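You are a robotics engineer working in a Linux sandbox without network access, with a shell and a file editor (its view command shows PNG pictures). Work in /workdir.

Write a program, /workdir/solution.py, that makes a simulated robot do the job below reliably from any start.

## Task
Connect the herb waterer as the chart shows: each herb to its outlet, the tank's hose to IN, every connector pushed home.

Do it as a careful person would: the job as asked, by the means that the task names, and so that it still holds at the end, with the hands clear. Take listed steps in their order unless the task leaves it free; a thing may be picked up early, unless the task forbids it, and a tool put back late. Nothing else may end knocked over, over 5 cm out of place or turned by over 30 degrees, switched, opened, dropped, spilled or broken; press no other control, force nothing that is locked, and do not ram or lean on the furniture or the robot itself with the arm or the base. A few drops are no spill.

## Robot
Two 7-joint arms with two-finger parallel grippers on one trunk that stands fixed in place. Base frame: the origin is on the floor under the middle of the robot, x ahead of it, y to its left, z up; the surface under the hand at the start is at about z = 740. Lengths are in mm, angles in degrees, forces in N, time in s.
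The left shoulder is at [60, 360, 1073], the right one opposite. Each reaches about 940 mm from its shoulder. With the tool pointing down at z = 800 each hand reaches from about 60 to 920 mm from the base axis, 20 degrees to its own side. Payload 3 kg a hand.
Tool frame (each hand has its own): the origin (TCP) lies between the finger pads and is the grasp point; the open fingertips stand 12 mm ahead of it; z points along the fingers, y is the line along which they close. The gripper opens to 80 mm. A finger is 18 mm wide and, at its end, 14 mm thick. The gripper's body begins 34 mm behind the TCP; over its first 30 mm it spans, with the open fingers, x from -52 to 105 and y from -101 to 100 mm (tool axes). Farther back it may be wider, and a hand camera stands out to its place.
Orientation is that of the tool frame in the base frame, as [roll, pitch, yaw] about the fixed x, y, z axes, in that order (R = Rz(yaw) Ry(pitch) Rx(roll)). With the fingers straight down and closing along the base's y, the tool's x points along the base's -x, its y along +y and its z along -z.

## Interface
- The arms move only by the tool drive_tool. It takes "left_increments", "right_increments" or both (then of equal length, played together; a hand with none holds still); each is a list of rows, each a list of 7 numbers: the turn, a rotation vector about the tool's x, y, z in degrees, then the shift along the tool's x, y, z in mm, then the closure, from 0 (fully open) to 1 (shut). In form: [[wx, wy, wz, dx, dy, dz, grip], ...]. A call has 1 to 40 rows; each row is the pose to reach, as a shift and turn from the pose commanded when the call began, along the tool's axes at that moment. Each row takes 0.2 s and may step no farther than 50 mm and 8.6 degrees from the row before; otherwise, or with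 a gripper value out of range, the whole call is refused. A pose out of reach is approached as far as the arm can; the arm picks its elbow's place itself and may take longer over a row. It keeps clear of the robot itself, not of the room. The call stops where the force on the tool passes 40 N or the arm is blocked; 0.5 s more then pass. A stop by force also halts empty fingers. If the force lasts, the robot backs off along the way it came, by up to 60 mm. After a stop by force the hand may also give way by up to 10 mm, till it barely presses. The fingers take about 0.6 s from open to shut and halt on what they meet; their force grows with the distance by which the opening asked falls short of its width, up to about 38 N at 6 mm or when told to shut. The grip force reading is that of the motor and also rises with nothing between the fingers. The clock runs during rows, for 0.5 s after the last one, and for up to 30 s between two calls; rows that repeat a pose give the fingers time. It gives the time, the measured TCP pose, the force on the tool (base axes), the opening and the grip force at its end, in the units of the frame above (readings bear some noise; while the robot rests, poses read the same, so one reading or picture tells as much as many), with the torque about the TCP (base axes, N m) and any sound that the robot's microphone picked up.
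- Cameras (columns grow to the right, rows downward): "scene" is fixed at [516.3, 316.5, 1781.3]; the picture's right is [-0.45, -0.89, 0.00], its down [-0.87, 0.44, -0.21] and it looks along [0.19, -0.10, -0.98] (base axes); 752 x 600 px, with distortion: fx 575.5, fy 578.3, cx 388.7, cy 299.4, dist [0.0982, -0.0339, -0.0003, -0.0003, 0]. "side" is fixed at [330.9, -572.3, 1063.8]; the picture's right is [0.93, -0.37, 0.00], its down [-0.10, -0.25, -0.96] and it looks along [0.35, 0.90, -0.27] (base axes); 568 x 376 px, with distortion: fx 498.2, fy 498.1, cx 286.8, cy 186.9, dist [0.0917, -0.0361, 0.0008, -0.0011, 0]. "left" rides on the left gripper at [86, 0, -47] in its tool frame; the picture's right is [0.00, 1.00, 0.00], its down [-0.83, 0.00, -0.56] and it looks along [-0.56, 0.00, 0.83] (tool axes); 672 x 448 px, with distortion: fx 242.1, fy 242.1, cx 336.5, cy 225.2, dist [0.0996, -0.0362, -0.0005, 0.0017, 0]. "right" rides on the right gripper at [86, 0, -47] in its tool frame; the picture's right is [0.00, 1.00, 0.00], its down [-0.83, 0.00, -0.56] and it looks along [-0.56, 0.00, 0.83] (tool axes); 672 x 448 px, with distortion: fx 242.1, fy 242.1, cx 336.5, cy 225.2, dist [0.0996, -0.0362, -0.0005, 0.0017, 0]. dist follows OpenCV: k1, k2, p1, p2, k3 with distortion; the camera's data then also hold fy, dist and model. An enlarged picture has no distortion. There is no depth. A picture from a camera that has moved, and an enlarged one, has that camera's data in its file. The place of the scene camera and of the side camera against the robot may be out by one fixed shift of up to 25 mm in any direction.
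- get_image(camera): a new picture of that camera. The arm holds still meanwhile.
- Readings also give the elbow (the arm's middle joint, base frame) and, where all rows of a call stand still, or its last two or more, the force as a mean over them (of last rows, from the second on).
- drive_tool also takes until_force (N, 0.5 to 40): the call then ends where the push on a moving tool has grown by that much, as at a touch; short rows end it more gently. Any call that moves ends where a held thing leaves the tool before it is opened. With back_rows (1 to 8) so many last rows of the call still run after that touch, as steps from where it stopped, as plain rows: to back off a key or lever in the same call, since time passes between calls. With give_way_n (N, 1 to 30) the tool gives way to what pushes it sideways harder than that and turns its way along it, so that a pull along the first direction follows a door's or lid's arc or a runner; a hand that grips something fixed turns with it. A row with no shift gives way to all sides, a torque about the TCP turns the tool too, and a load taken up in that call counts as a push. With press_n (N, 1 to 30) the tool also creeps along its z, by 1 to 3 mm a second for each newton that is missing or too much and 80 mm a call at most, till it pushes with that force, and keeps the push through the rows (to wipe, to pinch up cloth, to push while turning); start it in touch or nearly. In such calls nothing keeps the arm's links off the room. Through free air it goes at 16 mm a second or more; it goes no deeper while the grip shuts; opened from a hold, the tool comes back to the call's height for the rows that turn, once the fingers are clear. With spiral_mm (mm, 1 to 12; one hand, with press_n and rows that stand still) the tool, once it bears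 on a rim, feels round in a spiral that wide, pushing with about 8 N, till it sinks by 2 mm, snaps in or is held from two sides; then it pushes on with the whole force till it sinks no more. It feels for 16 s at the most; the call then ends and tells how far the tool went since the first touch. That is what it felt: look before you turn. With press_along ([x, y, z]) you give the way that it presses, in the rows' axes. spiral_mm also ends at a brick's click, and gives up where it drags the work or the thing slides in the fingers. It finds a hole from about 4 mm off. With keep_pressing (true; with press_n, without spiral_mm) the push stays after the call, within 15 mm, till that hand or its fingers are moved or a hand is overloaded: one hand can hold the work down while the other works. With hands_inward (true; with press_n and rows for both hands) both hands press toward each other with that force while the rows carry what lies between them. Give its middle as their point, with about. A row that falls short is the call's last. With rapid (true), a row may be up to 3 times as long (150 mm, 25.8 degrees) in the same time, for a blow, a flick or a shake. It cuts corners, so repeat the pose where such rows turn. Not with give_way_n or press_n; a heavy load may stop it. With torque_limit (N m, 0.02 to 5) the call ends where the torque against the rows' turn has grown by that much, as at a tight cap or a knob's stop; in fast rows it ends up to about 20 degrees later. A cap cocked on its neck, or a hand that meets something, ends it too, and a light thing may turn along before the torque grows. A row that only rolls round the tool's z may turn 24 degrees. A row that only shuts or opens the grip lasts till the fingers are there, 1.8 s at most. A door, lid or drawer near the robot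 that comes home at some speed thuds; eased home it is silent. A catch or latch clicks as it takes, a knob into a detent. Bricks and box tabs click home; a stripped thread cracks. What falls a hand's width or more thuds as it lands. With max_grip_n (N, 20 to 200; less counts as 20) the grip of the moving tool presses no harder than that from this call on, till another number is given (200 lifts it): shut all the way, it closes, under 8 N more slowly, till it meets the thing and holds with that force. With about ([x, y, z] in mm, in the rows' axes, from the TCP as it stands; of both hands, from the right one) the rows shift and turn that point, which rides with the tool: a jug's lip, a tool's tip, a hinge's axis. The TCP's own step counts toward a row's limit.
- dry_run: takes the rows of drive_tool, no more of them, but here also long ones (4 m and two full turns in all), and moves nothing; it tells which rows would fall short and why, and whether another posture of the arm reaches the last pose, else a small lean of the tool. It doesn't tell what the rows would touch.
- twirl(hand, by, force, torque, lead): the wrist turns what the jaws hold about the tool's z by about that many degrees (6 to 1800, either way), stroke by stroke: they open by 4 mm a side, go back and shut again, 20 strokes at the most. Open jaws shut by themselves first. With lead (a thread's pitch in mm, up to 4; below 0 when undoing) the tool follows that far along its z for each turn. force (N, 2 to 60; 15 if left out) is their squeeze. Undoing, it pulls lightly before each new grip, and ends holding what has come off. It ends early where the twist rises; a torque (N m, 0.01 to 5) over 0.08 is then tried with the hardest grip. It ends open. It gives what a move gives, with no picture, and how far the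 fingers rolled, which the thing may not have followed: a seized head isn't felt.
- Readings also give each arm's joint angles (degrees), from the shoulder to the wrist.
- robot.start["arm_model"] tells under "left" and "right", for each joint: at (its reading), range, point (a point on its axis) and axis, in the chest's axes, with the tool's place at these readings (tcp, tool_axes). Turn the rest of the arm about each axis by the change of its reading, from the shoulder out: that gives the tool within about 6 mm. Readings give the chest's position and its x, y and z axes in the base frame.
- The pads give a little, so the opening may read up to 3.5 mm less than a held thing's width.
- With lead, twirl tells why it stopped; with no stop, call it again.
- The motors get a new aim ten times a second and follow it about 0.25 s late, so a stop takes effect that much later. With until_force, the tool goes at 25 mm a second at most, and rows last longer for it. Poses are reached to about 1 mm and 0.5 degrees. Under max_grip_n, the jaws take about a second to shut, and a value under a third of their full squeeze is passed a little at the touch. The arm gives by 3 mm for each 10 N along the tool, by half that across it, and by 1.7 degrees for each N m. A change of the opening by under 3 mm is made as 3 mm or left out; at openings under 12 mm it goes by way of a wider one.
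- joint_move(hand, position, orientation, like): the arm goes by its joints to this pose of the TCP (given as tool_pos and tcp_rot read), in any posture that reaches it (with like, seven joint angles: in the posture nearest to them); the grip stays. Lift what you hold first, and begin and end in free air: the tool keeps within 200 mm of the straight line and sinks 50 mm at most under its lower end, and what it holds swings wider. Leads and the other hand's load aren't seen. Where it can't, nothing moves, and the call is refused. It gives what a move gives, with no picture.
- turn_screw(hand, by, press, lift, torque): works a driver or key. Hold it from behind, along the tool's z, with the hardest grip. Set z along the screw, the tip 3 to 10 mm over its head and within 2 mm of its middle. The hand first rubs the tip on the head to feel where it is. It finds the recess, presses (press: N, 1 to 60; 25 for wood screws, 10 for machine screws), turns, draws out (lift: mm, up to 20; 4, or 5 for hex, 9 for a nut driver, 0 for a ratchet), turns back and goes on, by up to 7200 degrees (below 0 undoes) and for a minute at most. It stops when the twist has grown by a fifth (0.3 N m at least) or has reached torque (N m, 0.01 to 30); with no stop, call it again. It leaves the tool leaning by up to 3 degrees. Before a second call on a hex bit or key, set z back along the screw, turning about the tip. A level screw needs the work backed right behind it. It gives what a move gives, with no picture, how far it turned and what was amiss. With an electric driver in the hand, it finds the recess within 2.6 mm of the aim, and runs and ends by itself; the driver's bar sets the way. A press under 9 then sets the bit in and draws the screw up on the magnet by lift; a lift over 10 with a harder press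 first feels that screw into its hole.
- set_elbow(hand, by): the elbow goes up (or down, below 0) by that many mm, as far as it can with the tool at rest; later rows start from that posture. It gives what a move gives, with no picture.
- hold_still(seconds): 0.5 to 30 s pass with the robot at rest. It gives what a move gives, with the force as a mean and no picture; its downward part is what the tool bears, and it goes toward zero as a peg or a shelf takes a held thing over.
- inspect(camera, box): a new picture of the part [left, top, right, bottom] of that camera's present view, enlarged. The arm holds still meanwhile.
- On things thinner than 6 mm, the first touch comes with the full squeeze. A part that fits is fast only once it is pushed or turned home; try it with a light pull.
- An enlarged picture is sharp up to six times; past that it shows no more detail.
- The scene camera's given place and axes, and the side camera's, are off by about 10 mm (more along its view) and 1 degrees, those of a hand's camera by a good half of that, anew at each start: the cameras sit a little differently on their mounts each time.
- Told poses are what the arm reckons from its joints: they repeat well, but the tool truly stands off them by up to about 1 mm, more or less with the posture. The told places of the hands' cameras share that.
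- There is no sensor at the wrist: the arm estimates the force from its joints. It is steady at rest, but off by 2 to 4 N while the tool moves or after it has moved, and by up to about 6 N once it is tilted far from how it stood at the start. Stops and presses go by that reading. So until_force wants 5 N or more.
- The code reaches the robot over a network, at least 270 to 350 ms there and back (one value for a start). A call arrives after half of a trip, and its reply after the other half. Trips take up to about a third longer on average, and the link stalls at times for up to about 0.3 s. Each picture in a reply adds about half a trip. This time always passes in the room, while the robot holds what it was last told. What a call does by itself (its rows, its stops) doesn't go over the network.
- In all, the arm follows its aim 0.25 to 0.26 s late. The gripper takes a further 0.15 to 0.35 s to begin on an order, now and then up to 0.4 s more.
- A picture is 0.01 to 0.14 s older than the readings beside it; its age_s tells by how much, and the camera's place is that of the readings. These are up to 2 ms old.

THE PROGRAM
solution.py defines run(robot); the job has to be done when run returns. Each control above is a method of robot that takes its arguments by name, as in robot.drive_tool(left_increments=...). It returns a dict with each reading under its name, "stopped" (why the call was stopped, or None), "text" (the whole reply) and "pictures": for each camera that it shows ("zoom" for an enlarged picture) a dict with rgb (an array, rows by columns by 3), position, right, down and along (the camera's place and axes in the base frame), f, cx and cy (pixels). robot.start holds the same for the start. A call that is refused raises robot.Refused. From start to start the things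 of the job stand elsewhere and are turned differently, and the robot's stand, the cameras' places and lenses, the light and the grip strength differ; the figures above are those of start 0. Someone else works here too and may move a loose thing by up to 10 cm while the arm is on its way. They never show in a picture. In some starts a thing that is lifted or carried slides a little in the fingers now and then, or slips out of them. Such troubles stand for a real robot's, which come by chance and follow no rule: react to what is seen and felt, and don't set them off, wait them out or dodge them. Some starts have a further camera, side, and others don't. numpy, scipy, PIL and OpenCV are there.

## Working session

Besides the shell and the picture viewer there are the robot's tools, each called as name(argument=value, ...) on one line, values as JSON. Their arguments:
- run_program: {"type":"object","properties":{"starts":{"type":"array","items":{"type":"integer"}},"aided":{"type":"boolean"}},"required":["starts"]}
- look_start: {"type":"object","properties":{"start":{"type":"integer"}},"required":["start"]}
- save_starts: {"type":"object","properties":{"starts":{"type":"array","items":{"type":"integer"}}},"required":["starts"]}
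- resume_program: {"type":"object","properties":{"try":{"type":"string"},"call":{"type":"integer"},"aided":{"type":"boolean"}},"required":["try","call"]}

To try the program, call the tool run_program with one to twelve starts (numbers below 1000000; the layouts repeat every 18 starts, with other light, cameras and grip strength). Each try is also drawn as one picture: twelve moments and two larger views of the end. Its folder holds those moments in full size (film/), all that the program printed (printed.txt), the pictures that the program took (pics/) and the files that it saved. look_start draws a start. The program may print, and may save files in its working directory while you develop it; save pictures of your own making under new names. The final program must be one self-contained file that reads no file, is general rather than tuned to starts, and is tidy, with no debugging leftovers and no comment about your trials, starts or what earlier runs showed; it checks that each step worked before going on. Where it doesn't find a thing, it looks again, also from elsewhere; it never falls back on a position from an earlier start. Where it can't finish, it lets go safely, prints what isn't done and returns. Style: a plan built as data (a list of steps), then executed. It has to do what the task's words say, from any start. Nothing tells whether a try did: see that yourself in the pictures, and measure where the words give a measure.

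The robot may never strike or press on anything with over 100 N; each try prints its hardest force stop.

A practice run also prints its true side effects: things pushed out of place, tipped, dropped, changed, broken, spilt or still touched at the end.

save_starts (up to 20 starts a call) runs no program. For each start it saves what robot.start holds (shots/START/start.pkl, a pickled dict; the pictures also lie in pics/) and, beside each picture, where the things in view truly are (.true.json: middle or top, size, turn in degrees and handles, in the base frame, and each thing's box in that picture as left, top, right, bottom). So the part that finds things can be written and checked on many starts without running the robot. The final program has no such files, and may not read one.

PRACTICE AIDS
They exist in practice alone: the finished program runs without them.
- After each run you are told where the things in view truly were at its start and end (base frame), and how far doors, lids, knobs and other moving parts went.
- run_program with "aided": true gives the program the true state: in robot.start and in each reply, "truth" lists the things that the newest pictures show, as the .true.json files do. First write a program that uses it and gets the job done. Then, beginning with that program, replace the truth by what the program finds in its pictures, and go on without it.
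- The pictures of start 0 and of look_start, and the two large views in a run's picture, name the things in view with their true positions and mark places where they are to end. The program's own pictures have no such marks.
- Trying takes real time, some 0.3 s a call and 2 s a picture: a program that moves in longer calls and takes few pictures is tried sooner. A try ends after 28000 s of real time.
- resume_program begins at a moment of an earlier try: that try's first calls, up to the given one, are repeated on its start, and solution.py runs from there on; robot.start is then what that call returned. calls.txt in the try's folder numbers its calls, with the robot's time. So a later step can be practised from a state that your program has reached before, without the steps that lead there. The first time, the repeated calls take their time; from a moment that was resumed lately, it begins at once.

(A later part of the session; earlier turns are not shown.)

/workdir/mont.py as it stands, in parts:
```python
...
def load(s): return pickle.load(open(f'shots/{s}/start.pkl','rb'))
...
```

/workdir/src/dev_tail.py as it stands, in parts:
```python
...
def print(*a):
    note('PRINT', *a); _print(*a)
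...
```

View /workdir/runs/021_start2/film.png

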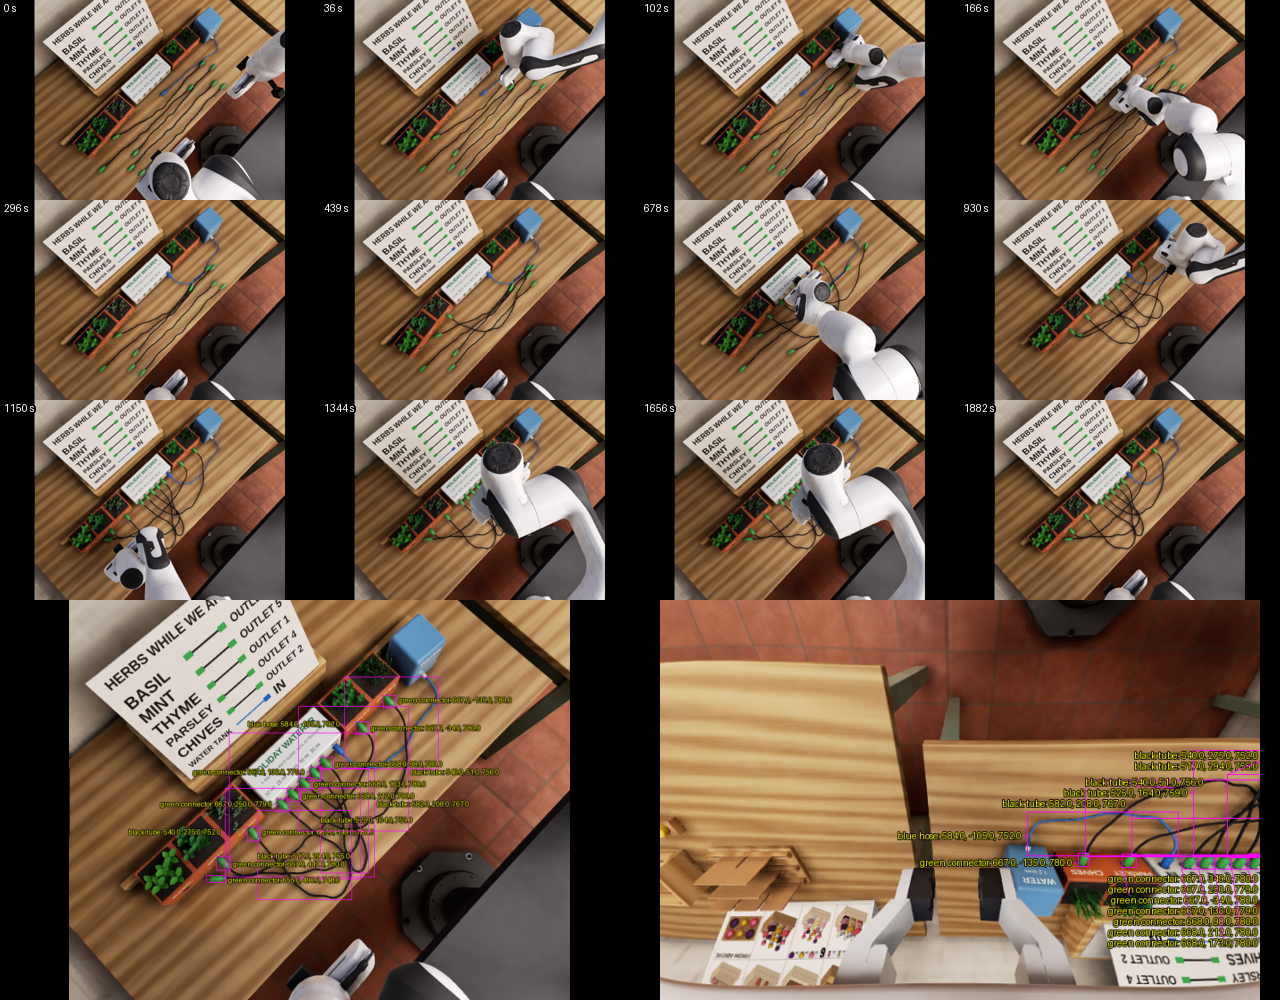

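```bash
cd /workdir && python - <<'EOF'
import pickle
s=pickle.load(open('shots/0/start.pkl','rb'))
for j in s['arm_model']['left']['joints'] if isinstance(s['arm_model']['left'],dict) and 'joints' in s['arm_model']['left'] else [s['arm_model']['left']]: print(j)
EOF
sed -n '/^62 /,/^72 /p;/^191 /,/^200 /p' runs/021_start1/trace.txt | cut -c1-420; echo; sed -n '/^179 /,/^197 /p' runs/021_start2/trace.txt | cut -c1-420
```

```text
{'at': [-14.11, -18.28, 2.2, 144.22, 0.87, 54.02, -12.54], 'range': [[-164.0, 164.0], [-99.0, 99.0], [-164.0, 164.0], [6.0, 174.0], [-164.0, 164.0], [-33.0, 179.0], [-209.0, 119.0]], 'point': [[60.0, 360.0, 0.0], [60.0, 360.0, 0.0], [-36.1, 335.8, 300.1], [40.6, 351.8, 325.9], [391.6, 428.6, 167.3], [391.6, 428.6, 167.3], [477.5, 447.6, 60.3]], 'axis': [[0.0, 0.0, -1.0], [-0.2439, 0.9698, 0.0], [0.3042, 0.0765, -0.9495], [-0.2083, 0.978, 0.0121], [-0.7903, -0.1756, 0.587], [-0.217, 0.9762, -0.0002], [-0.0007, 0.0001, 1.0]], 'slides': [False, False, False, False, False, False, False], 'tcp': [477.6, 447.6, -39.7], 'tool_axes': [[-1.0, 0.0, -0.0007], [0.0, 1.0, -0.0001], [0.0007, -0.0001, -1.0]]}
191 t387.7 shift<push<plug<advance<attempt left [666.9, 199.7, 793.4] [-179.8, 30.5, 179.8] F[-3.7, 0.0, 0.1] o13.7 J[26.7, 44.6, -2.9, 97.3, 134.3, -14.2, -112.9] E[312.0, 237.9, 1240.0] stopped in row 35 (left hand): the force on the tool changed by as much as was asked; the commanded pose now lies on the row's line, as far along as the tool got left joints allow a turn about the tool's z of: [170.0, -260.0] heard:
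192 t389.3 play<set_opening<release<plug<advance left [666.8, 198.0, 793.6] [179.7, 31.4, 179.1] F[-3.7, -2.9, 0.4] o21.5 J[29.8, 44.6, -6.1, 98.1, 134.6, -12.7, -111.9] E[307.0, 228.0, 1241.1] None left joints allow a turn about the tool's z of: [170.0, -260.0]
193 t391.1 play<glide<move<release<plug left [663.7, 200.2, 818.7] [179.7, 31.4, 179.0] F[0.0, -1.1, 0.2] o21.8 J[27.1, 41.0, -2.9, 99.8, 133.3, -15.0, -112.6] E[302.0, 241.0, 1256.7] None left joints allow a turn about the tool's z of: [130.0, -260.0]
194 t393.0 play<glide<move<gap_at<seat left [640.4, 200.0, 858.9] [-180.0, 19.8, 179.7] F[0.1, 0.5, -1.0] o21.8 J[15.9, 40.5, 5.0, 89.2, 162.3, -32.8, -147.7] E[315.9, 279.9, 1260.0] None left hand out of reach, approached as far as the arm can: row 4 (row 4: joint 5, 6 at its end (1 is at the shoulder); short by 15.0 mm and 6.0 degrees) left joints allow a turn about the tool's z of: [60.0, -260.0]
195 t393.9 play<glide<move<gap_at<seat left [637.8, 200.8, 858.4] [-179.7, 19.4, 179.4] F[0.3, -0.3, -0.3] o21.8 J[15.1, 40.2, 5.7, 89.8, 162.5, -32.6, -148.5] E[314.8, 283.1, 1261.0] None left hand out of reach, approached as far as the arm can: row 1 (row 1: joint 5, 6 at its end (1 is at the shoulder); short by 4.0 mm and 2.0 degrees) left joints allow a turn about the tool's z of: [60.0, -260.0]
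196 t395.6 play<set_opening<let_go<attempt<execute left [638.0, 201.2, 858.5] [-179.7, 19.5, 179.4] F[0.5, 0.0, -0.5] o25.9 J[15.1, 40.2, 5.7, 89.8, 162.4, -32.6, -148.4] E[314.8, 283.1, 1261.0] None left joints allow a turn about the tool's z of: [60.0, -260.0]
197 t397.0 play<glide<let_go<attempt<execute left [637.8, 201.1, 859.7] [-179.7, 19.5, 179.4] F[0.5, 0.1, -0.8] o25.9 J[15.1, 40.1, 5.7, 89.8, 162.4, -32.7, -148.4] E[315.0, 282.9, 1261.9] None left joints allow a turn about the tool's z of: [60.0, -260.0]
198 t398.2 play<glide<rise<fly<survey left [636.9, 201.5, 871.3] [-179.3, 19.8, 179.5] F[-0.3, 0.2, -1.0] o25.9 J[14.4, 38.5, 6.5, 90.6, 162.4, -33.0, -148.5] E[311.1, 286.1, 1269.0] None left hand out of reach, approached as far as the arm can: row 2 (row 2: joint 5, 6 at its end (1 is at the shoulder); short by 26.0 mm and 1.0 degrees) left joints allow a turn about the tool's z of: [60.0, -260.0]
199 t404.1 swing<fly<survey<advance<attempt left [499.9, 120.1, 1170.1] [179.8, -8.0, -177.7] F[-0.7, -0.7, 0.3] o25.9 J[31.1, -6.5, -3.8, 110.2, 3.4, 83.4, 29.1] E[102.0, 341.1, 1395.9] None 
205 t415.1 swing<fly<take<plug<advance left [480.6, 668.2, 910.1] [-180.0, 27.9, -85.9] F[1.7, -0.8, -0.3] o25.9 J[5.8, 9.9, -39.4, 138.8, -44.2, 26.4, 100.4] E[182.0, 400.1, 1372.9] None 
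206 t416.7 play<glide<move<fly<take left [480.6, 668.6, 854.9] [180.0, 28.0, -86.0] F[1.0, 0.0, 1.1] o21.8 J[4.6, 19.8, -38.9, 138.1, -44.4, 17.9, 104.3] E[230.9, 398.0, 1349.1] None left joints allow a turn about the tool's z of: [320.0, -90.0]
208 t418.7 play<glide<move<take<plug left [481.5, 668.5, 799.8] [-180.0, 27.9, -85.9] F[0.5, -0.4, 1.0] o21.8 J[7.1, 31.3, -40.8, 136.6, -38.7, 9.1, 104.6] E[282.9, 386.9, 1310.1] None left joints allow a turn about the tool's z of: [330.0, -90.0]
210 t421.1 play<glide<move<settle<take left [479.5, 668.6, 778.9] [-180.0, 27.9, -86.0] F[0.6, 0.6, 0.5] o21.8 J[8.3, 36.0, -41.4, 136.2, -34.2, 5.5, 102.8] E[301.1, 379.9, 1291.9] None left joints allow a turn about the tool's z of: [340.0, -90.0]
211 t422.5 play<settle<take<plug<advance left [478.5, 668.5, 778.5] [180.0, 27.9, -85.5] F[-0.5, 0.4, -0.5] o21.8 J[10.3, 36.8, -42.5, 136.9, -28.4, 5.0, 98.7] E[304.2, 371.9, 1289.1] None left joints allow a turn about the tool's z of: [340.0, -90.0]
212 t424.5 play<glide<take<plug<advance left [479.3, 668.9, 759.9] [-179.7, 28.3, -85.3] F[0.3, 0.5, 0.5] o21.8 J[9.9, 40.5, -41.7, 135.8, -27.5, 2.5, 99.9] E[317.9, 371.0, 1273.0] None left joints allow a turn about the tool's z of: [340.0, -90.0]
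213 t426.3 play<set_opening<take<plug<advance left [479.3, 668.9, 760.0] [179.9, 28.7, -85.5] F[0.6, 0.7, 0.3] o14.1 J[10.4, 40.8, -42.0, 135.7, -27.5, 2.9, 100.1] E[318.8, 369.0, 1271.9] None left joints allow a turn about the tool's z of: [340.0, -90.0]
214 t428.3 play<glide<move<carry<sight left [479.1, 669.1, 819.6] [179.9, 28.7, -85.5] F[1.0, -0.1, -3.0] o14.1 J[14.9, 30.5, -47.4, 138.8, -29.0, 9.5, 96.7] E[276.9, 365.0, 1317.0] None left joints allow a turn about the tool's z of: [330.0, -90.0]
215 t433.3 play<glide<move<carry<sight left [601.3, 315.6, 823.5] [-179.8, 29.4, -178.3] F[-1.1, -0.3, -0.2] o14.1 J[37.0, 32.8, -41.3, 137.5, -51.5, -22.2, 62.0] E[271.0, 268.8, 1305.1] None left joints allow a turn about the tool's z of: [290.0, -180.0]
217 t435.8 play<glide<move<sight<plug left [603.7, 250.3, 822.2] [-179.9, 29.3, -177.9] F[-0.8, 0.5, 0.3] o14.1 J[44.4, 32.6, -39.6, 136.6, -45.1, -17.0, 63.8] E[257.1, 241.0, 1305.2] None left joints allow a turn about the tool's z of: [310.0, -180.0]
220 t439.4 play<glide<move<plug<advance left [629.1, 283.5, 791.3] [-180.0, 24.1, -178.1] F[0.3, 0.0, 2.1] o14.1 J[17.5, 33.3, -17.2, 128.9, -51.5, -8.4, 59.5] E[295.9, 311.0, 1293.9] None left joints allow a turn about the tool's z of: [290.0, -170.0]
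221 t440.7 play<glide<move<settle<plug left [630.8, 283.8, 791.3] [-180.0, 24.1, -178.7] F[-0.4, -0.5, 1.3] o14.1 J[16.3, 33.4, -16.1, 128.5, -51.8, -8.1, 58.8] E[297.0, 315.0, 1293.2] None left joints allow a turn about the tool's z of: [290.0, -180.0]
222 t442.2 play<settle<plug<advance<attempt left [632.2, 283.6, 791.5] [-180.0, 24.8, -178.1] F[0.1, 1.0, 1.3] o14.1 J[19.0, 34.0, -18.8, 128.5, -51.3, -9.4, 59.9] E[297.1, 307.0, 1291.0] None left joints allow a turn about the tool's z of: [290.0, -180.0]
223 t451.0 shift<push<plug<advance<attempt left [657.5, 281.7, 791.1] [179.9, 23.9, -178.3] F[-28.4, -1.8, 5.5] o14.1 J[7.5, 35.0, -7.0, 122.9, -53.9, -2.7, 58.7] E[308.0, 337.0, 1285.0] None left joints allow a turn about the tool's z of: [280.0, -170.0] heard: snap
224 t453.4 play<set_opening<release<plug<advance left [657.4, 281.7, 791.1] [179.9, 23.9, -178.3] F[-0.5, 2.0, -0.4] o22.2 J[7.7, 34.9, -7.1, 123.1, -53.7, -2.7, 58.6] E[306.9, 337.1, 1285.1] None left joints allow a turn about the tool's z of: [290.0, -170.0]
225 t455.2 play<glide<move<release<plug left [661.5, 284.9, 814.3] [180.0, 24.3, -178.1] F[-2.6, 0.0, -5.3] o21.8 J[3.7, 31.7, -3.0, 124.2, -51.9, -0.2, 55.4] E[296.0, 349.0, 1299.0] None left joints allow a turn about the tool's z of: [280.0, -160.0]
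226 t456.8 play<glide<move<release<plug left [654.8, 281.6, 817.9] [179.9, 24.6, -178.3] F[1.8, 1.0, -1.9] o22.2 J[5.7, 30.6, -4.8, 125.5, -52.9, -1.0, 56.9] E[291.1, 344.0, 1303.1] None left joints allow a turn about the tool's z of: [280.0, -160.0]
227 t458.6 play<glide<move<gap_at<seat left [605.2, 283.6, 874.8] [-179.9, 9.7, -178.3] F[0.6, 0.6, -1.0] o22.2 J[-20.8, 18.0, 27.0, 133.2, -24.0, 22.7, 27.6] E[230.0, 385.0, 1351.0] None left joints allow a turn about the tool's z of: [260.0, -150.0]
229 t461.6 play<glide<move<seat<advance left [630.0, 284.5, 815.4] [-179.8, 31.1, -178.4] F[-0.3, 0.2, 0.5] o22.2 J[45.8, 42.5, -49.1, 128.1, -61.9, -25.9, 81.9] E[281.1, 222.0, 1269.0] None left joints allow a turn about the tool's z of: [300.0, -180.0]
230 t464.0 play<glide<seat<advance<attempt left [629.9, 284.3, 786.1] [-180.0, 31.0, -177.9] F[-0.8, 0.8, 0.4] o22.2 J[44.0, 46.0, -45.2, 128.7, -51.3, -26.8, 73.7] E[292.8, 215.9, 1251.1] None left joints allow a turn about the tool's z of: [300.0, -170.0]
231 t465.8 play<set_opening<seat<advance<attempt left [629.4, 281.8, 786.1] [-179.8, 31.0, -178.2] F[-1.0, -2.9, 0.4] o6.3 J[44.0, 46.0, -45.1, 128.7, -51.5, -27.0, 73.7] E[292.8, 215.9, 1251.1] None left joints allow a turn about the tool's z of: [300.0, -170.0]
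232 t467.1 play<glide<seat<advance<attempt left [629.6, 282.6, 786.5] [179.9, 28.0, -178.3] F[1.2, -8.0, 0.2] o5.9 J[36.4, 41.3, -38.1, 126.6, -60.2, -20.4, 76.7] E[297.0, 248.0, 1267.8] None left joints allow a turn about the tool's z of: [310.0, -190.0]
233 t471.0 shift<push<seat<advance<attempt left [630.7, 282.1, 785.7] [179.4, 27.2, -179.1] F[-2.3, -1.4, 1.5] o5.9 J[32.9, 39.9, -34.6, 125.7, -62.8, -17.7, 76.7] E[299.0, 261.0, 1272.2] stopped in row 15 (left hand): the force on the tool changed by as much as was asked; the commanded pose now lies on the row's line, as far along as the tool got left joints allow a turn about the tool's z of: [310.0, -190.0] stoppe
234 t472.8 play<set_opening<release<seat<advance left [630.6, 282.7, 785.0] [179.4, 27.2, -179.1] F[-1.0, 0.3, 0.0] o21.8 J[33.0, 40.1, -34.8, 125.7, -62.6, -17.9, 76.6] E[300.1, 260.1, 1271.0] None left joints allow a turn about the tool's z of: [310.0, -190.0]
235 t474.6 play<glide<move<release<seat left [626.6, 282.7, 810.4] [179.4, 27.2, -179.1] F[-0.8, 0.4, -0.6] o21.8 J[28.5, 33.5, -30.2, 127.8, -66.4, -13.2, 76.4] E[285.1, 284.9, 1297.0] None left joints allow a turn about the tool's z of: [310.0, -260.0]
236 t476.7 play<glide<move<gap_at<seat left [605.2, 283.9, 874.5] [-179.8, 10.1, -178.3] F[0.8, 0.4, -1.8] o21.8 J[-22.7, 18.2, 28.6, 133.4, -25.5, 22.3, 28.5] E[229.9, 387.8, 1350.0] None left joints allow a turn about the tool's z of: [260.0, -150.0]
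238 t479.2 play<glide<move<seat<advance left [639.7, 283.9, 816.3] [179.7, 28.8, -178.5] F[-0.1, -0.2, -0.5] o21.8 J[31.7, 36.0, -34.8, 123.8, -73.9, -15.7, 86.3] E[289.0, 273.0, 1288.9] None left joints allow a turn about the tool's z of: [310.0, -200.0]
239 t481.5 play<glide<seat<advance<attempt left [639.7, 284.8, 787.3] [-179.9, 29.0, -178.3] F[-1.1, 0.6, 1.2] o21.8 J[38.5, 44.2, -41.6, 123.8, -63.4, -22.9, 82.0] E[301.0, 238.1, 1256.0] None left joints allow a turn about the tool's z of: [310.0, -190.0]
240 t483.3 play<set_opening<seat<advance<attempt left [639.4, 282.5, 787.2] [-179.8, 29.0, -178.5] F[-1.1, -2.6, 0.8] o14.1 J[38.4, 44.2, -41.4, 123.7, -63.6, -23.0, 82.0] E[301.0, 238.0, 1257.0] None left joints allow a turn about the tool's z of: [310.0, -190.0]
241 t484.8 play<glide<seat<advance<attempt left [639.5, 282.5, 787.4] [-179.7, 28.0, -178.0] F[-1.1, -5.0, 0.9] o14.1 J[34.8, 42.2, -37.8, 122.8, -67.6, -20.1, 84.1] E[303.1, 253.0, 1262.9] None left joints allow a turn about the tool's z of: [310.0, -190.0]
242 t493.1 shift<push<seat<advance<attempt left [650.8, 282.7, 785.7] [179.9, 27.4, -178.4] F[-4.5, -1.5, 4.1] o14.1 J[25.2, 39.9, -27.9, 119.5, -73.5, -13.8, 85.3] E[310.0, 285.1, 1269.0] stopped in row 38 (left hand): the force on the tool changed by as much as was asked; the commanded pose now lies on the row's line, as far along as the tool got left joints allow a turn about the tool's z of: [320.0, -260.0] stopp
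243 t495.3 play<set_opening<release<seat<advance left [650.8, 282.8, 785.7] [179.9, 27.3, -178.4] F[-1.7, 0.8, 0.6] o22.2 J[25.0, 39.8, -27.7, 119.6, -73.5, -13.6, 85.2] E[310.0, 285.1, 1269.0] None left joints allow a turn about the tool's z of: [320.0, -260.0]
244 t497.1 play<glide<move<release<seat left [647.5, 283.1, 810.5] [179.9, 27.3, -178.4] F[0.5, 0.4, -0.5] o22.2 J[15.5, 33.1, -17.2, 122.6, -73.6, -7.2, 80.1] E[296.0, 320.0, 1294.9] None left joints allow a turn about the tool's z of: [290.0, -180.0]
245 t499.1 play<glide<move<gap_at<seat left [604.9, 283.2, 874.8] [179.7, 10.0, -178.4] F[0.0, -0.3, -1.4] o22.2 J[-24.7, 18.7, 30.7, 133.0, -28.0, 23.1, 30.6] E[231.1, 392.1, 1350.0] None left joints allow a turn about the tool's z of: [260.0, -150.0]
247 t502.6 play<glide<move<seat<advance left [630.6, 283.5, 813.7] [-179.6, 32.9, -177.8] F[-0.8, 1.4, 0.8] o22.2 J[-17.4, 31.6, 18.5, 121.1, -119.6, 9.3, 115.3] E[289.0, 404.0, 1301.1] None left joints allow a turn about the tool's z of: [360.0, -50.0]
248 t505.6 play<glide<seat<advance<attempt left [628.7, 284.9, 785.6] [-179.8, 32.9, -178.4] F[0.8, 0.6, -1.0] o22.2 J[-28.8, 38.4, 30.2, 121.0, -123.8, 16.4, 112.7] E[301.1, 445.1, 1276.1] None left joints allow a turn about the tool's z of: [360.0, -50.0]
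249 t507.4 play<set_opening<seat<advance<attempt left [628.3, 283.0, 785.7] [179.9, 33.2, -178.8] F[-0.2, -1.6, -0.9] o5.9 J[-28.7, 38.3, 30.4, 121.1, -124.4, 16.9, 113.1] E[301.1, 443.8, 1276.9] None left joints allow a turn about the tool's z of: [360.0, -50.0]
250 t508.8 play<glide<seat<advance<attempt left [628.8, 283.2, 787.1] [-179.5, 28.0, -178.0] F[-3.9, -5.1, 0.4] o5.9 J[-25.7, 37.4, 26.2, 121.1, -108.3, 12.8, 99.3] E[302.0, 435.9, 1279.0] None left joints allow a turn about the tool's z of: [360.0, -50.0]
251 t514.1 shift<push<seat<advance<attempt left [635.1, 281.0, 785.0] [-179.6, 26.8, -178.2] F[-1.8, -0.2, 1.0] o7.0 J[-24.8, 38.1, 25.6, 120.2, -103.1, 12.7, 94.3] E[305.0, 433.9, 1276.1] stopped in row 23 (left hand): the force on the tool passed its limit at 41 N (the readings are from after the stop); the commanded pose is now the measured one left joints allow a turn about the tool's z of: [360.0, -50.0] stops s
252 t515.9 play<set_opening<release<seat<advance left [636.0, 280.4, 785.0] [-179.7, 26.8, -178.1] F[-0.7, -0.3, 0.1] o21.8 J[-24.7, 38.2, 25.6, 120.1, -102.7, 12.9, 94.0] E[305.0, 433.9, 1276.1] None left joints allow a turn about the tool's z of: [360.0, -50.0] stops so far: 1, the hardest at 41 N
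253 t517.7 play<glide<move<release<seat left [631.7, 280.6, 809.8] [-179.7, 26.8, -178.1] F[-0.2, 0.8, -0.4] o21.8 J[-25.4, 33.9, 26.2, 123.1, -97.3, 11.9, 89.8] E[290.1, 429.0, 1293.8] None left joints allow a turn about the tool's z of: [300.0, -30.0] stops so far: 1, the hardest at 41 N
254 t519.7 play<glide<move<gap_at<seat left [605.5, 283.5, 874.3] [180.0, 10.0, -178.6] F[0.5, -0.3, -0.4] o21.8 J[-42.7, 24.8, 48.0, 131.4, -43.2, 27.8, 40.5] E[236.0, 439.0, 1337.0] None left joints allow a turn about the tool's z of: [260.0, -150.0] stops so far: 1, the hardest at 41 N
256 t521.6 play<set_opening<let_go<attempt<execute left [605.6, 283.6, 874.3] [-180.0, 10.0, -178.5] F[0.2, -0.3, -0.4] o25.9 J[-42.7, 24.8, 48.0, 131.4, -43.3, 27.7, 40.5] E[236.0, 439.0, 1337.0] None left joints allow a turn about the tool's z of: [260.0, -150.0] stops so far: 1, the hardest at 41 N
< truncated lines 54-253 >
....2] o21.8 J[69.3, 59.3, -64.0, 130.4, 42.6, 42.7, 84.3] E[232.1, 114.9, 1203.2] None left joints allow a turn about the tool's z of: [350.0, -40.0] stops so far: 1, the hardest at 41 N
580 t1145.3 play<glide<move<settle<take left [540.9, 429.0, 779.1] [-180.0, 28.0, -69.7] F[0.1, 1.1, -0.1] o21.8 J[67.3, 60.6, -61.2, 129.3, 44.2, 41.6, 85.5] E[240.0, 116.0, 1193.2] None left joints allow a turn about the tool's z of: [350.0, -40.0] stops so far: 1, the hardest at 41 N
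581 t1146.7 play<settle<take<plug<advance left [540.9, 429.0, 779.2] [-180.0, 28.0, -69.7] F[0.0, 1.2, -0.1] o21.8 J[67.3, 60.6, -61.2, 129.3, 44.2, 41.6, 85.4] E[240.0, 116.0, 1193.2] None left joints allow a turn about the tool's z of: [350.0, -40.0] stops so far: 1, the hardest at 41 N
582 t1148.7 play<glide<take<plug<advance left [540.6, 429.8, 760.2] [-180.0, 28.0, -69.7] F[-0.3, 1.0, 0.1] o21.8 J[65.9, 62.7, -59.0, 128.2, 46.6, 40.6, 84.9] E[246.8, 115.1, 1180.0] None left joints allow a turn about the tool's z of: [360.0, -40.0] stops so far: 1, the hardest at 41 N
583 t1150.5 play<set_opening<take<plug<advance left [540.6, 429.6, 760.4] [-180.0, 28.0, -69.7] F[-0.3, 0.9, 0.4] o14.1 J[65.9, 62.7, -59.0, 128.2, 46.6, 40.6, 84.9] E[246.8, 115.1, 1180.0] None left joints allow a turn about the tool's z of: [360.0, -40.0] stops so far: 1, the hardest at 41 N
584 t1152.5 play<glide<move<carry<sight left [540.3, 430.0, 819.3] [-180.0, 28.0, -69.7] F[0.6, -0.8, -0.1] o14.1 J[71.3, 58.2, -67.1, 131.1, 41.5, 45.1, 85.1] E[223.1, 113.9, 1211.9] None left joints allow a turn about the tool's z of: [350.0, -40.0] stops so far: 1, the hardest at 41 N
585 t1157.9 play<glide<move<carry<sight left [621.1, 459.0, 822.2] [179.9, 24.2, 177.9] F[-1.1, -3.0, -0.9] o14.1 J[-27.4, 27.6, 12.6, 135.7, -18.9, -6.0, -0.2] E[262.0, 443.9, 1316.1] None left joints allow a turn about the tool's z of: [250.0, -190.0] stops so far: 1, the hardest at 41 N
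587 t1160.3 play<glide<move<sight<plug left [621.1, 523.6, 821.7] [-180.0, 24.1, 178.0] F[-0.5, -3.3, -1.0] o14.1 J[-41.8, 30.4, 20.1, 132.3, -21.5, -2.9, -6.5] E[248.0, 489.9, 1305.9] None left joints allow a turn about the tool's z of: [240.0, -200.0] stops so far: 1, the hardest at 41 N
590 t1163.8 play<glide<move<plug<advance left [645.0, 490.5, 791.4] [180.0, 25.7, 177.6] F[-0.5, 0.8, 0.6] o14.1 J[-30.4, 35.8, 12.8, 128.6, -20.0, -7.9, -3.5] E[284.9, 471.0, 1282.0] None left joints allow a turn about the tool's z of: [250.0, -200.0] stops so far: 1, the hardest at 41 N
591 t1165.2 play<glide<move<settle<plug left [648.8, 490.3, 791.7] [180.0, 25.7, 178.2] F[-0.5, 0.3, 0.1] o14.1 J[-29.6, 36.0, 12.4, 128.0, -19.5, -7.6, -3.1] E[287.0, 467.8, 1280.9] None left joints allow a turn about the tool's z of: [250.0, -200.0] stops so far: 1, the hardest at 41 N
592 t1166.6 play<settle<plug<advance<attempt left [647.8, 489.6, 791.5] [180.0, 26.5, 177.7] F[0.2, 1.0, -0.5] o14.1 J[-29.8, 36.1, 12.4, 128.4, -19.8, -8.8, -3.4] E[286.8, 469.9, 1281.0] None left joints allow a turn about the tool's z of: [250.0, -200.0] stops so far: 1, the hardest at 41 N
593 t1172.6 shift<push<plug<advance<attempt left [660.2, 489.7, 790.0] [-179.8, 26.2, 177.9] F[-1.4, 2.9, -3.6] o14.1 J[-29.7, 37.4, 12.9, 125.8, -19.4, -7.2, -3.4] E[291.0, 471.0, 1275.0] stopped in row 26 (left hand): the force on the tool changed by as much as was asked; the commanded pose now lies on the row's line, as far along as the tool got left joints allow a turn about the tool's z of: [250.0, -200.0] heard
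594 t1174.8 play<set_opening<release<plug<advance left [660.2, 489.7, 789.9] [-179.8, 26.3, 177.9] F[0.5, 0.3, 0.4] o21.8 J[-29.7, 37.4, 12.9, 125.9, -19.4, -7.3, -3.4] E[291.0, 471.0, 1275.0] None left joints allow a turn about the tool's z of: [250.0, -200.0] stops so far: 1, the hardest at 41 N
595 t1176.7 play<glide<move<release<plug left [656.3, 489.5, 815.8] [-179.8, 26.3, 177.9] F[-0.5, 0.1, -1.5] o21.8 J[-32.2, 33.4, 15.5, 128.1, -19.4, -5.1, -3.4] E[275.1, 470.0, 1292.8] None left joints allow a turn about the tool's z of: [250.0, -200.0] stops so far: 1, the hardest at 41 N
596 t1178.6 play<glide<move<gap_at<seat left [622.1, 491.5, 874.9] [180.0, 10.1, 177.9] F[-0.4, -0.3, -0.1] o21.8 J[-39.9, 21.2, 25.2, 128.4, -14.1, 23.2, -6.6] E[223.9, 451.0, 1340.9] None left joints allow a turn about the tool's z of: [230.0, -180.0] stops so far: 1, the hardest at 41 N
598 t1181.3 play<glide<move<seat<advance left [656.7, 491.0, 815.1] [179.9, 31.0, 177.7] F[-0.4, -1.4, -0.5] o21.8 J[-31.4, 34.6, 13.8, 129.3, -20.3, -12.4, -3.3] E[280.1, 471.1, 1287.9] None left joints allow a turn about the tool's z of: [350.0, -300.0] stops so far: 1, the hardest at 41 N
599 t1183.6 play<glide<seat<advance<attempt left [657.0, 490.3, 786.0] [179.9, 31.0, 177.7] F[-0.1, -0.7, 1.3] o21.8 J[-28.7, 39.0, 11.1, 127.4, -19.4, -15.3, -4.0] E[297.0, 472.0, 1267.9] None left joints allow a turn about the tool's z of: [270.0, -230.0] stops so far: 1, the hardest at 41 N
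600 t1185.4 play<set_opening<seat<advance<attempt left [656.8, 489.8, 785.9] [179.9, 30.9, 178.3] F[-1.4, -0.7, 0.9] o14.1 J[-27.9, 38.8, 10.5, 127.6, -18.7, -15.4, -3.7] E[298.0, 469.0, 1268.0] None left joints allow a turn about the tool's z of: [270.0, -230.0] stops so far: 1, the hardest at 41 N
601 t1186.8 play<glide<seat<advance<attempt left [657.1, 489.8, 787.3] [-179.9, 28.1, 178.0] F[-0.3, 0.0, 0.3] o14.1 J[-29.1, 38.0, 12.0, 126.8, -19.3, -10.7, -3.6] E[294.1, 471.0, 1272.8] None left joints allow a turn about the tool's z of: [260.0, -210.0] stops so far: 1, the hardest at 41 N
602 t1191.6 shift<push<seat<advance<attempt left [658.6, 489.6, 787.1] [-179.7, 27.4, 178.1] F[-2.5, -1.2, 0.2] o14.1 J[-29.5, 37.9, 12.5, 126.3, -19.3, -9.4, -3.5] E[293.1, 471.1, 1272.9] stopped in row 20 (left hand): the force on the tool changed by as much as was asked; the commanded pose now lies on the row's line, as far along as the tool got left joints allow a turn about the tool's z of: [260.0, -210.0] stops
603 t1193.2 play<set_opening<release<seat<advance left [658.8, 490.4, 787.1] [-179.7, 28.1, 177.6] F[0.0, -0.4, -0.2] o22.2 J[-30.1, 38.3, 12.9, 126.3, -19.8, -10.2, -4.0] E[293.1, 474.2, 1270.8] None left joints allow a turn about the tool's z of: [260.0, -210.0] stops so far: 1, the hardest at 41 N
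604 t1195.0 play<glide<move<release<seat left [655.0, 490.8, 811.7] [-179.7, 28.0, 177.6] F[0.9, 0.1, -1.6] o22.2 J[-32.7, 34.4, 15.4, 128.5, -20.2, -8.1, -3.8] E[276.8, 474.1, 1289.2] None left joints allow a turn about the tool's z of: [250.0, -200.0] stops so far: 1, the hardest at 41 N
605 t1197.0 play<glide<move<gap_at<seat left [622.0, 491.5, 875.2] [179.9, 10.1, 177.9] F[-0.5, 0.6, -0.2] o22.2 J[-40.6, 21.3, 25.9, 128.4, -15.0, 23.4, -5.8] E[223.1, 451.9, 1339.9] None left joints allow a turn about the tool's z of: [230.0, -180.0] stops so far: 1, the hardest at 41 N
607 t1198.9 play<glide<move<gap_at<seat left [622.0, 491.5, 875.0] [179.9, 10.1, 177.9] F[-0.2, 0.3, -0.9] o22.2 J[-40.6, 21.3, 25.9, 128.4, -15.0, 23.3, -5.8] E[223.1, 451.9, 1339.9] None left joints allow a turn about the tool's z of: [230.0, -180.0] stops so far: 1, the hardest at 41 N
609 t1201.3 play<glide<move<gap_at<seat left [619.9, 390.3, 873.9] [179.9, 10.1, 177.9] F[0.4, 0.1, 0.3] o22.2 J[-30.0, 19.0, 25.1, 131.9, -17.8, 21.7, 7.1] E[228.0, 415.9, 1347.2] None left joints allow a turn about the tool's z of: [250.0, -170.0] stops so far: 1, the hardest at 41 N
611 t1203.8 play<glide<move<gap_at<seat left [615.2, 291.7, 875.4] [-179.8, 9.8, 178.2] F[0.4, 0.7, 1.0] o22.2 J[-19.1, 18.6, 24.5, 131.7, -20.5, 22.6, 20.2] E[234.0, 384.1, 1348.0] None left joints allow a turn about the tool's z of: [260.0, -150.0] stops so far: 1, the hardest at 41 N
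613 t1206.2 play<glide<move<gap_at<seat left [622.3, 200.6, 874.5] [179.8, 9.9, -180.0] F[0.8, 1.6, 0.4] o22.2 J[-9.6, 22.3, 24.5, 126.0, -26.5, 26.2, 35.7] E[251.9, 357.8, 1337.1] None left joints allow a turn about the tool's z of: [270.0, -140.0] stops so far: 1, the hardest at 41 N
615 t1208.3 play<glide<move<gap_at<seat left [622.1, 163.3, 874.1] [179.8, 9.9, -180.0] F[0.3, -0.4, 1.7] o22.2 J[-5.4, 23.8, 24.2, 123.4, -27.5, 27.8, 39.9] E[259.0, 345.0, 1332.0] None left joints allow a turn about the tool's z of: [270.0, -140.0] stops so far: 1, the hardest at 41 N
617 t1210.4 play<glide<move<gap_at<seat left [622.7, 124.2, 875.6] [-179.8, 10.3, -179.4] F[0.3, 1.1, -0.8] o22.2 J[-1.1, 25.5, 23.8, 120.4, -28.3, 29.1, 44.3] E[264.8, 331.0, 1326.0] None left joints allow a turn about the tool's z of: [270.0, -130.0] stops so far: 1, the hardest at 41 N
619 t1212.4 play<glide<move<gap_at<seat left [622.3, 87.0, 874.5] [179.9, 9.9, -179.9] F[0.4, 1.1, -0.9] o22.2 J[2.9, 27.9, 23.5, 116.4, -29.0, 31.7, 47.2] E[273.0, 316.1, 1317.0] None left joints allow a turn about the tool's z of: [280.0, -130.0] stops so far: 1, the hardest at 41 N
621 t1214.5 play<glide<move<gap_at<seat left [622.2, 48.3, 874.8] [179.9, 9.9, -179.9] F[0.7, 1.0, 0.2] o22.2 J[7.0, 30.3, 23.2, 112.1, -29.4, 34.1, 50.3] E[279.0, 299.9, 1307.1] None left joints allow a turn about the tool's z of: [280.0, -120.0] stops so far: 1, the hardest at 41 N
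623 t1216.5 play<glide<move<gap_at<seat left [622.6, 1.0, 875.4] [-179.8, 10.1, -179.9] F[0.3, 1.5, -1.2] o22.2 J[11.9, 33.8, 22.8, 106.2, -29.9, 36.8, 53.6] E[287.1, 280.0, 1292.9] None left joints allow a turn about the tool's z of: [280.0, -120.0] stops so far: 1, the hardest at 41 N
625 t1218.8 play<glide<move<gap_at<seat left [622.4, -84.6, 874.4] [-179.8, 10.0, -179.8] F[-0.5, 0.3, 0.4] o22.2 J[19.4, 42.0, 23.6, 92.2, -31.4, 44.2, 58.5] E[302.1, 239.9, 1256.9] None left joints allow a turn about the tool's z of: [280.0, -100.0] stops so far: 1, the hardest at 41 N
627 t1221.2 play<glide<move<gap_at<seat left [620.7, -185.2, 874.3] [-179.9, 10.0, -179.8] F[1.2, 0.7, 1.2] o22.2 J[30.9, 54.7, 22.2, 68.7, -30.6, 54.9, 60.2] E[302.8, 178.1, 1192.9] None left joints allow a turn about the tool's z of: [280.0, -80.0] stops so far: 1, the hardest at 41 N
629 t1225.6 swing<park<run<run<<module> left [350.5, 430.4, 1080.0] [180.0, 0.2, 180.0] F[1.3, -0.3, 0.7] o22.2 J[-14.5, -47.7, 0.8, 158.5, 0.7, 69.0, -14.2] E[-111.9, 313.9, 1347.0] None stops so far: 1, the hardest at 41 N

179 t379.0 shift<push<plug<advance<attempt left [654.4, 338.9, 791.8] [-179.9, 26.2, -175.5] F[1.1, -2.7, -1.5] o13.9 J[-148.4, -47.5, 136.6, 112.0, -90.6, -25.7, 108.3] E[323.0, 264.9, 1242.0] stopped in row 40 (left hand): the force on the tool changed by as much as was asked; the commanded pose now lies on the row's line, as far along as the tool got left joints allow a turn about the tool's z of: [310.0, -10.0] h
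180 t380.9 play<set_opening<release<plug<advance left [654.5, 341.8, 791.6] [-179.8, 26.9, -175.0] F[1.3, -0.5, -1.1] o21.8 J[-148.8, -46.7, 137.2, 113.9, -86.4, -24.8, 103.7] E[321.1, 267.1, 1246.2] None left joints allow a turn about the tool's z of: [310.0, -10.0]
181 t382.7 play<glide<move<release<plug left [650.3, 341.5, 816.4] [-179.8, 26.9, -175.0] F[1.2, 1.6, -1.8] o21.8 J[-146.1, -44.6, 133.8, 113.6, -93.7, -26.1, 111.0] E[311.0, 263.1, 1257.9] None left joints allow a turn about the tool's z of: [360.0, -10.0]
182 t384.0 play<glide<move<gap_at<seat left [644.8, 340.1, 837.5] [-179.8, 25.5, -175.1] F[1.0, 0.8, -0.2] o21.8 J[-139.8, -47.1, 125.6, 111.8, -98.8, -32.5, 119.4] E[305.0, 241.1, 1253.1] None left hand out of reach, approached as far as the arm can: row 2 (row 2: joint 6, 7 at its end (1 is at the shoulder); short by 9.0 mm and 2.0 degrees) left joints allow a turn about the tool's z of: [360.0, 0.0]
183 t385.1 play<glide<move<gap_at<seat left [641.4, 342.0, 838.6] [-179.9, 25.5, -175.6] F[3.2, 0.8, 0.8] o21.8 J[-139.9, -46.3, 125.8, 113.0, -98.2, -32.2, 117.6] E[303.0, 243.0, 1257.1] None left hand out of reach, approached as far as the arm can: row 1 (row 1: joint 6, 7 at its end (1 is at the shoulder); short by 4.0 mm and 2.0 degrees) left joints allow a turn about the tool's z of: [360.0, 0.0]
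184 t386.7 play<set_opening<let_go<attempt<execute left [641.6, 342.0, 838.8] [-179.5, 25.2, -175.4] F[3.0, 1.3, 0.2] o25.7 J[-140.0, -46.7, 125.6, 112.3, -98.8, -33.0, 118.5] E[305.0, 242.9, 1255.0] None left joints allow a turn about the tool's z of: [360.0, 0.0]
185 t388.2 play<glide<let_go<attempt<execute left [640.1, 342.6, 853.7] [-179.6, 26.1, -175.5] F[1.4, 1.5, -1.8] o25.7 J[-138.5, -44.8, 124.0, 113.8, -99.2, -32.7, 118.1] E[296.8, 242.1, 1264.8] None left hand out of reach, approached as far as the arm can: row 3 (row 3: joint 6, 7 at its end (1 is at the shoulder); short by 7.0 mm and 1.0 degrees) left joints allow a turn about the tool's z of: [360.0, 0.0]
186 t389.4 play<glide<rise<fly<survey left [638.9, 343.2, 866.2] [-179.2, 26.5, -175.8] F[1.7, 0.4, 0.3] o25.7 J[-137.6, -43.6, 122.5, 114.2, -100.1, -33.6, 118.3] E[292.0, 242.9, 1271.1] None left hand out of reach, approached as far as the arm can: row 2 (row 2: joint 6, 7 at its end (1 is at the shoulder); short by 29.0 mm and 1.0 degrees) left joints allow a turn about the tool's z of: [360.0, 0.0]
187 t395.1 swing<fly<survey<advance<attempt left [498.1, 169.0, 1169.8] [-179.9, -7.9, -176.7] F[2.1, 0.3, 1.8] o25.7 J[26.5, -10.5, -4.0, 114.5, 2.8, 83.1, 25.4] E[82.8, 354.9, 1399.0] None 
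193 t411.0 swing<fly<push_box_back<advance<attempt left [611.7, 438.9, 909.8] [179.7, 40.0, -177.6] F[1.8, 0.3, 0.6] o25.7 J[-25.4, 16.4, 15.2, 147.0, -4.9, -22.6, -4.6] E[219.0, 412.2, 1353.9] None 
194 t412.7 play<glide<move<fly<push_box_back left [613.2, 438.7, 826.2] [-179.9, 39.9, -177.3] F[3.3, -0.1, 0.5] o0.0 J[-23.2, 31.9, 13.9, 142.5, 0.1, -32.9, -11.3] E[284.1, 434.1, 1299.2] None left hand out of reach, approached as far as the arm can: row 4 (row 4: joint 6 at its end (1 is at the shoulder); short by 15.0 mm and 0.0 degrees) left joints allow a turn about the tool's z of: [210.0, -140.0]
195 t413.7 play<glide<move<fly<push_box_back left [612.8, 438.5, 822.5] [-179.9, 39.8, -177.2] F[4.1, -0.7, -0.4] o0.0 J[-23.0, 32.5, 13.8, 142.3, 0.2, -33.3, -11.4] E[286.0, 434.9, 1296.0] None left hand out of reach, approached as far as the arm can: row 1 (row 1: joint 6 at its end (1 is at the shoulder); short by 4.0 mm and 0.0 degrees) left joints allow a turn about the tool's z of: [210.0, -140.0]
196 t415.6 play<set_opening<let_go<attempt<execute left [613.0, 438.5, 822.8] [-179.5, 39.4, -176.9] F[3.8, -2.1, -0.3] o22.0 J[-23.4, 32.3, 14.1, 142.2, -0.1, -32.6, -11.1] E[284.9, 435.8, 1296.9] None left joints allow a turn about the tool's z of: [210.0, -140.0]
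197 t417.4 play<glide<let_go<attempt<execute left [613.3, 439.0, 859.9] [-179.5, 39.4, -176.9] F[1.1, -1.7, -1.8] o22.0 J[-24.9, 25.4, 15.4, 144.6, -0.9, -28.1, -9.4] E[257.8, 427.0, 1324.0] None left joints allow a turn about the tool's z of: [240.0, -170.0]
```

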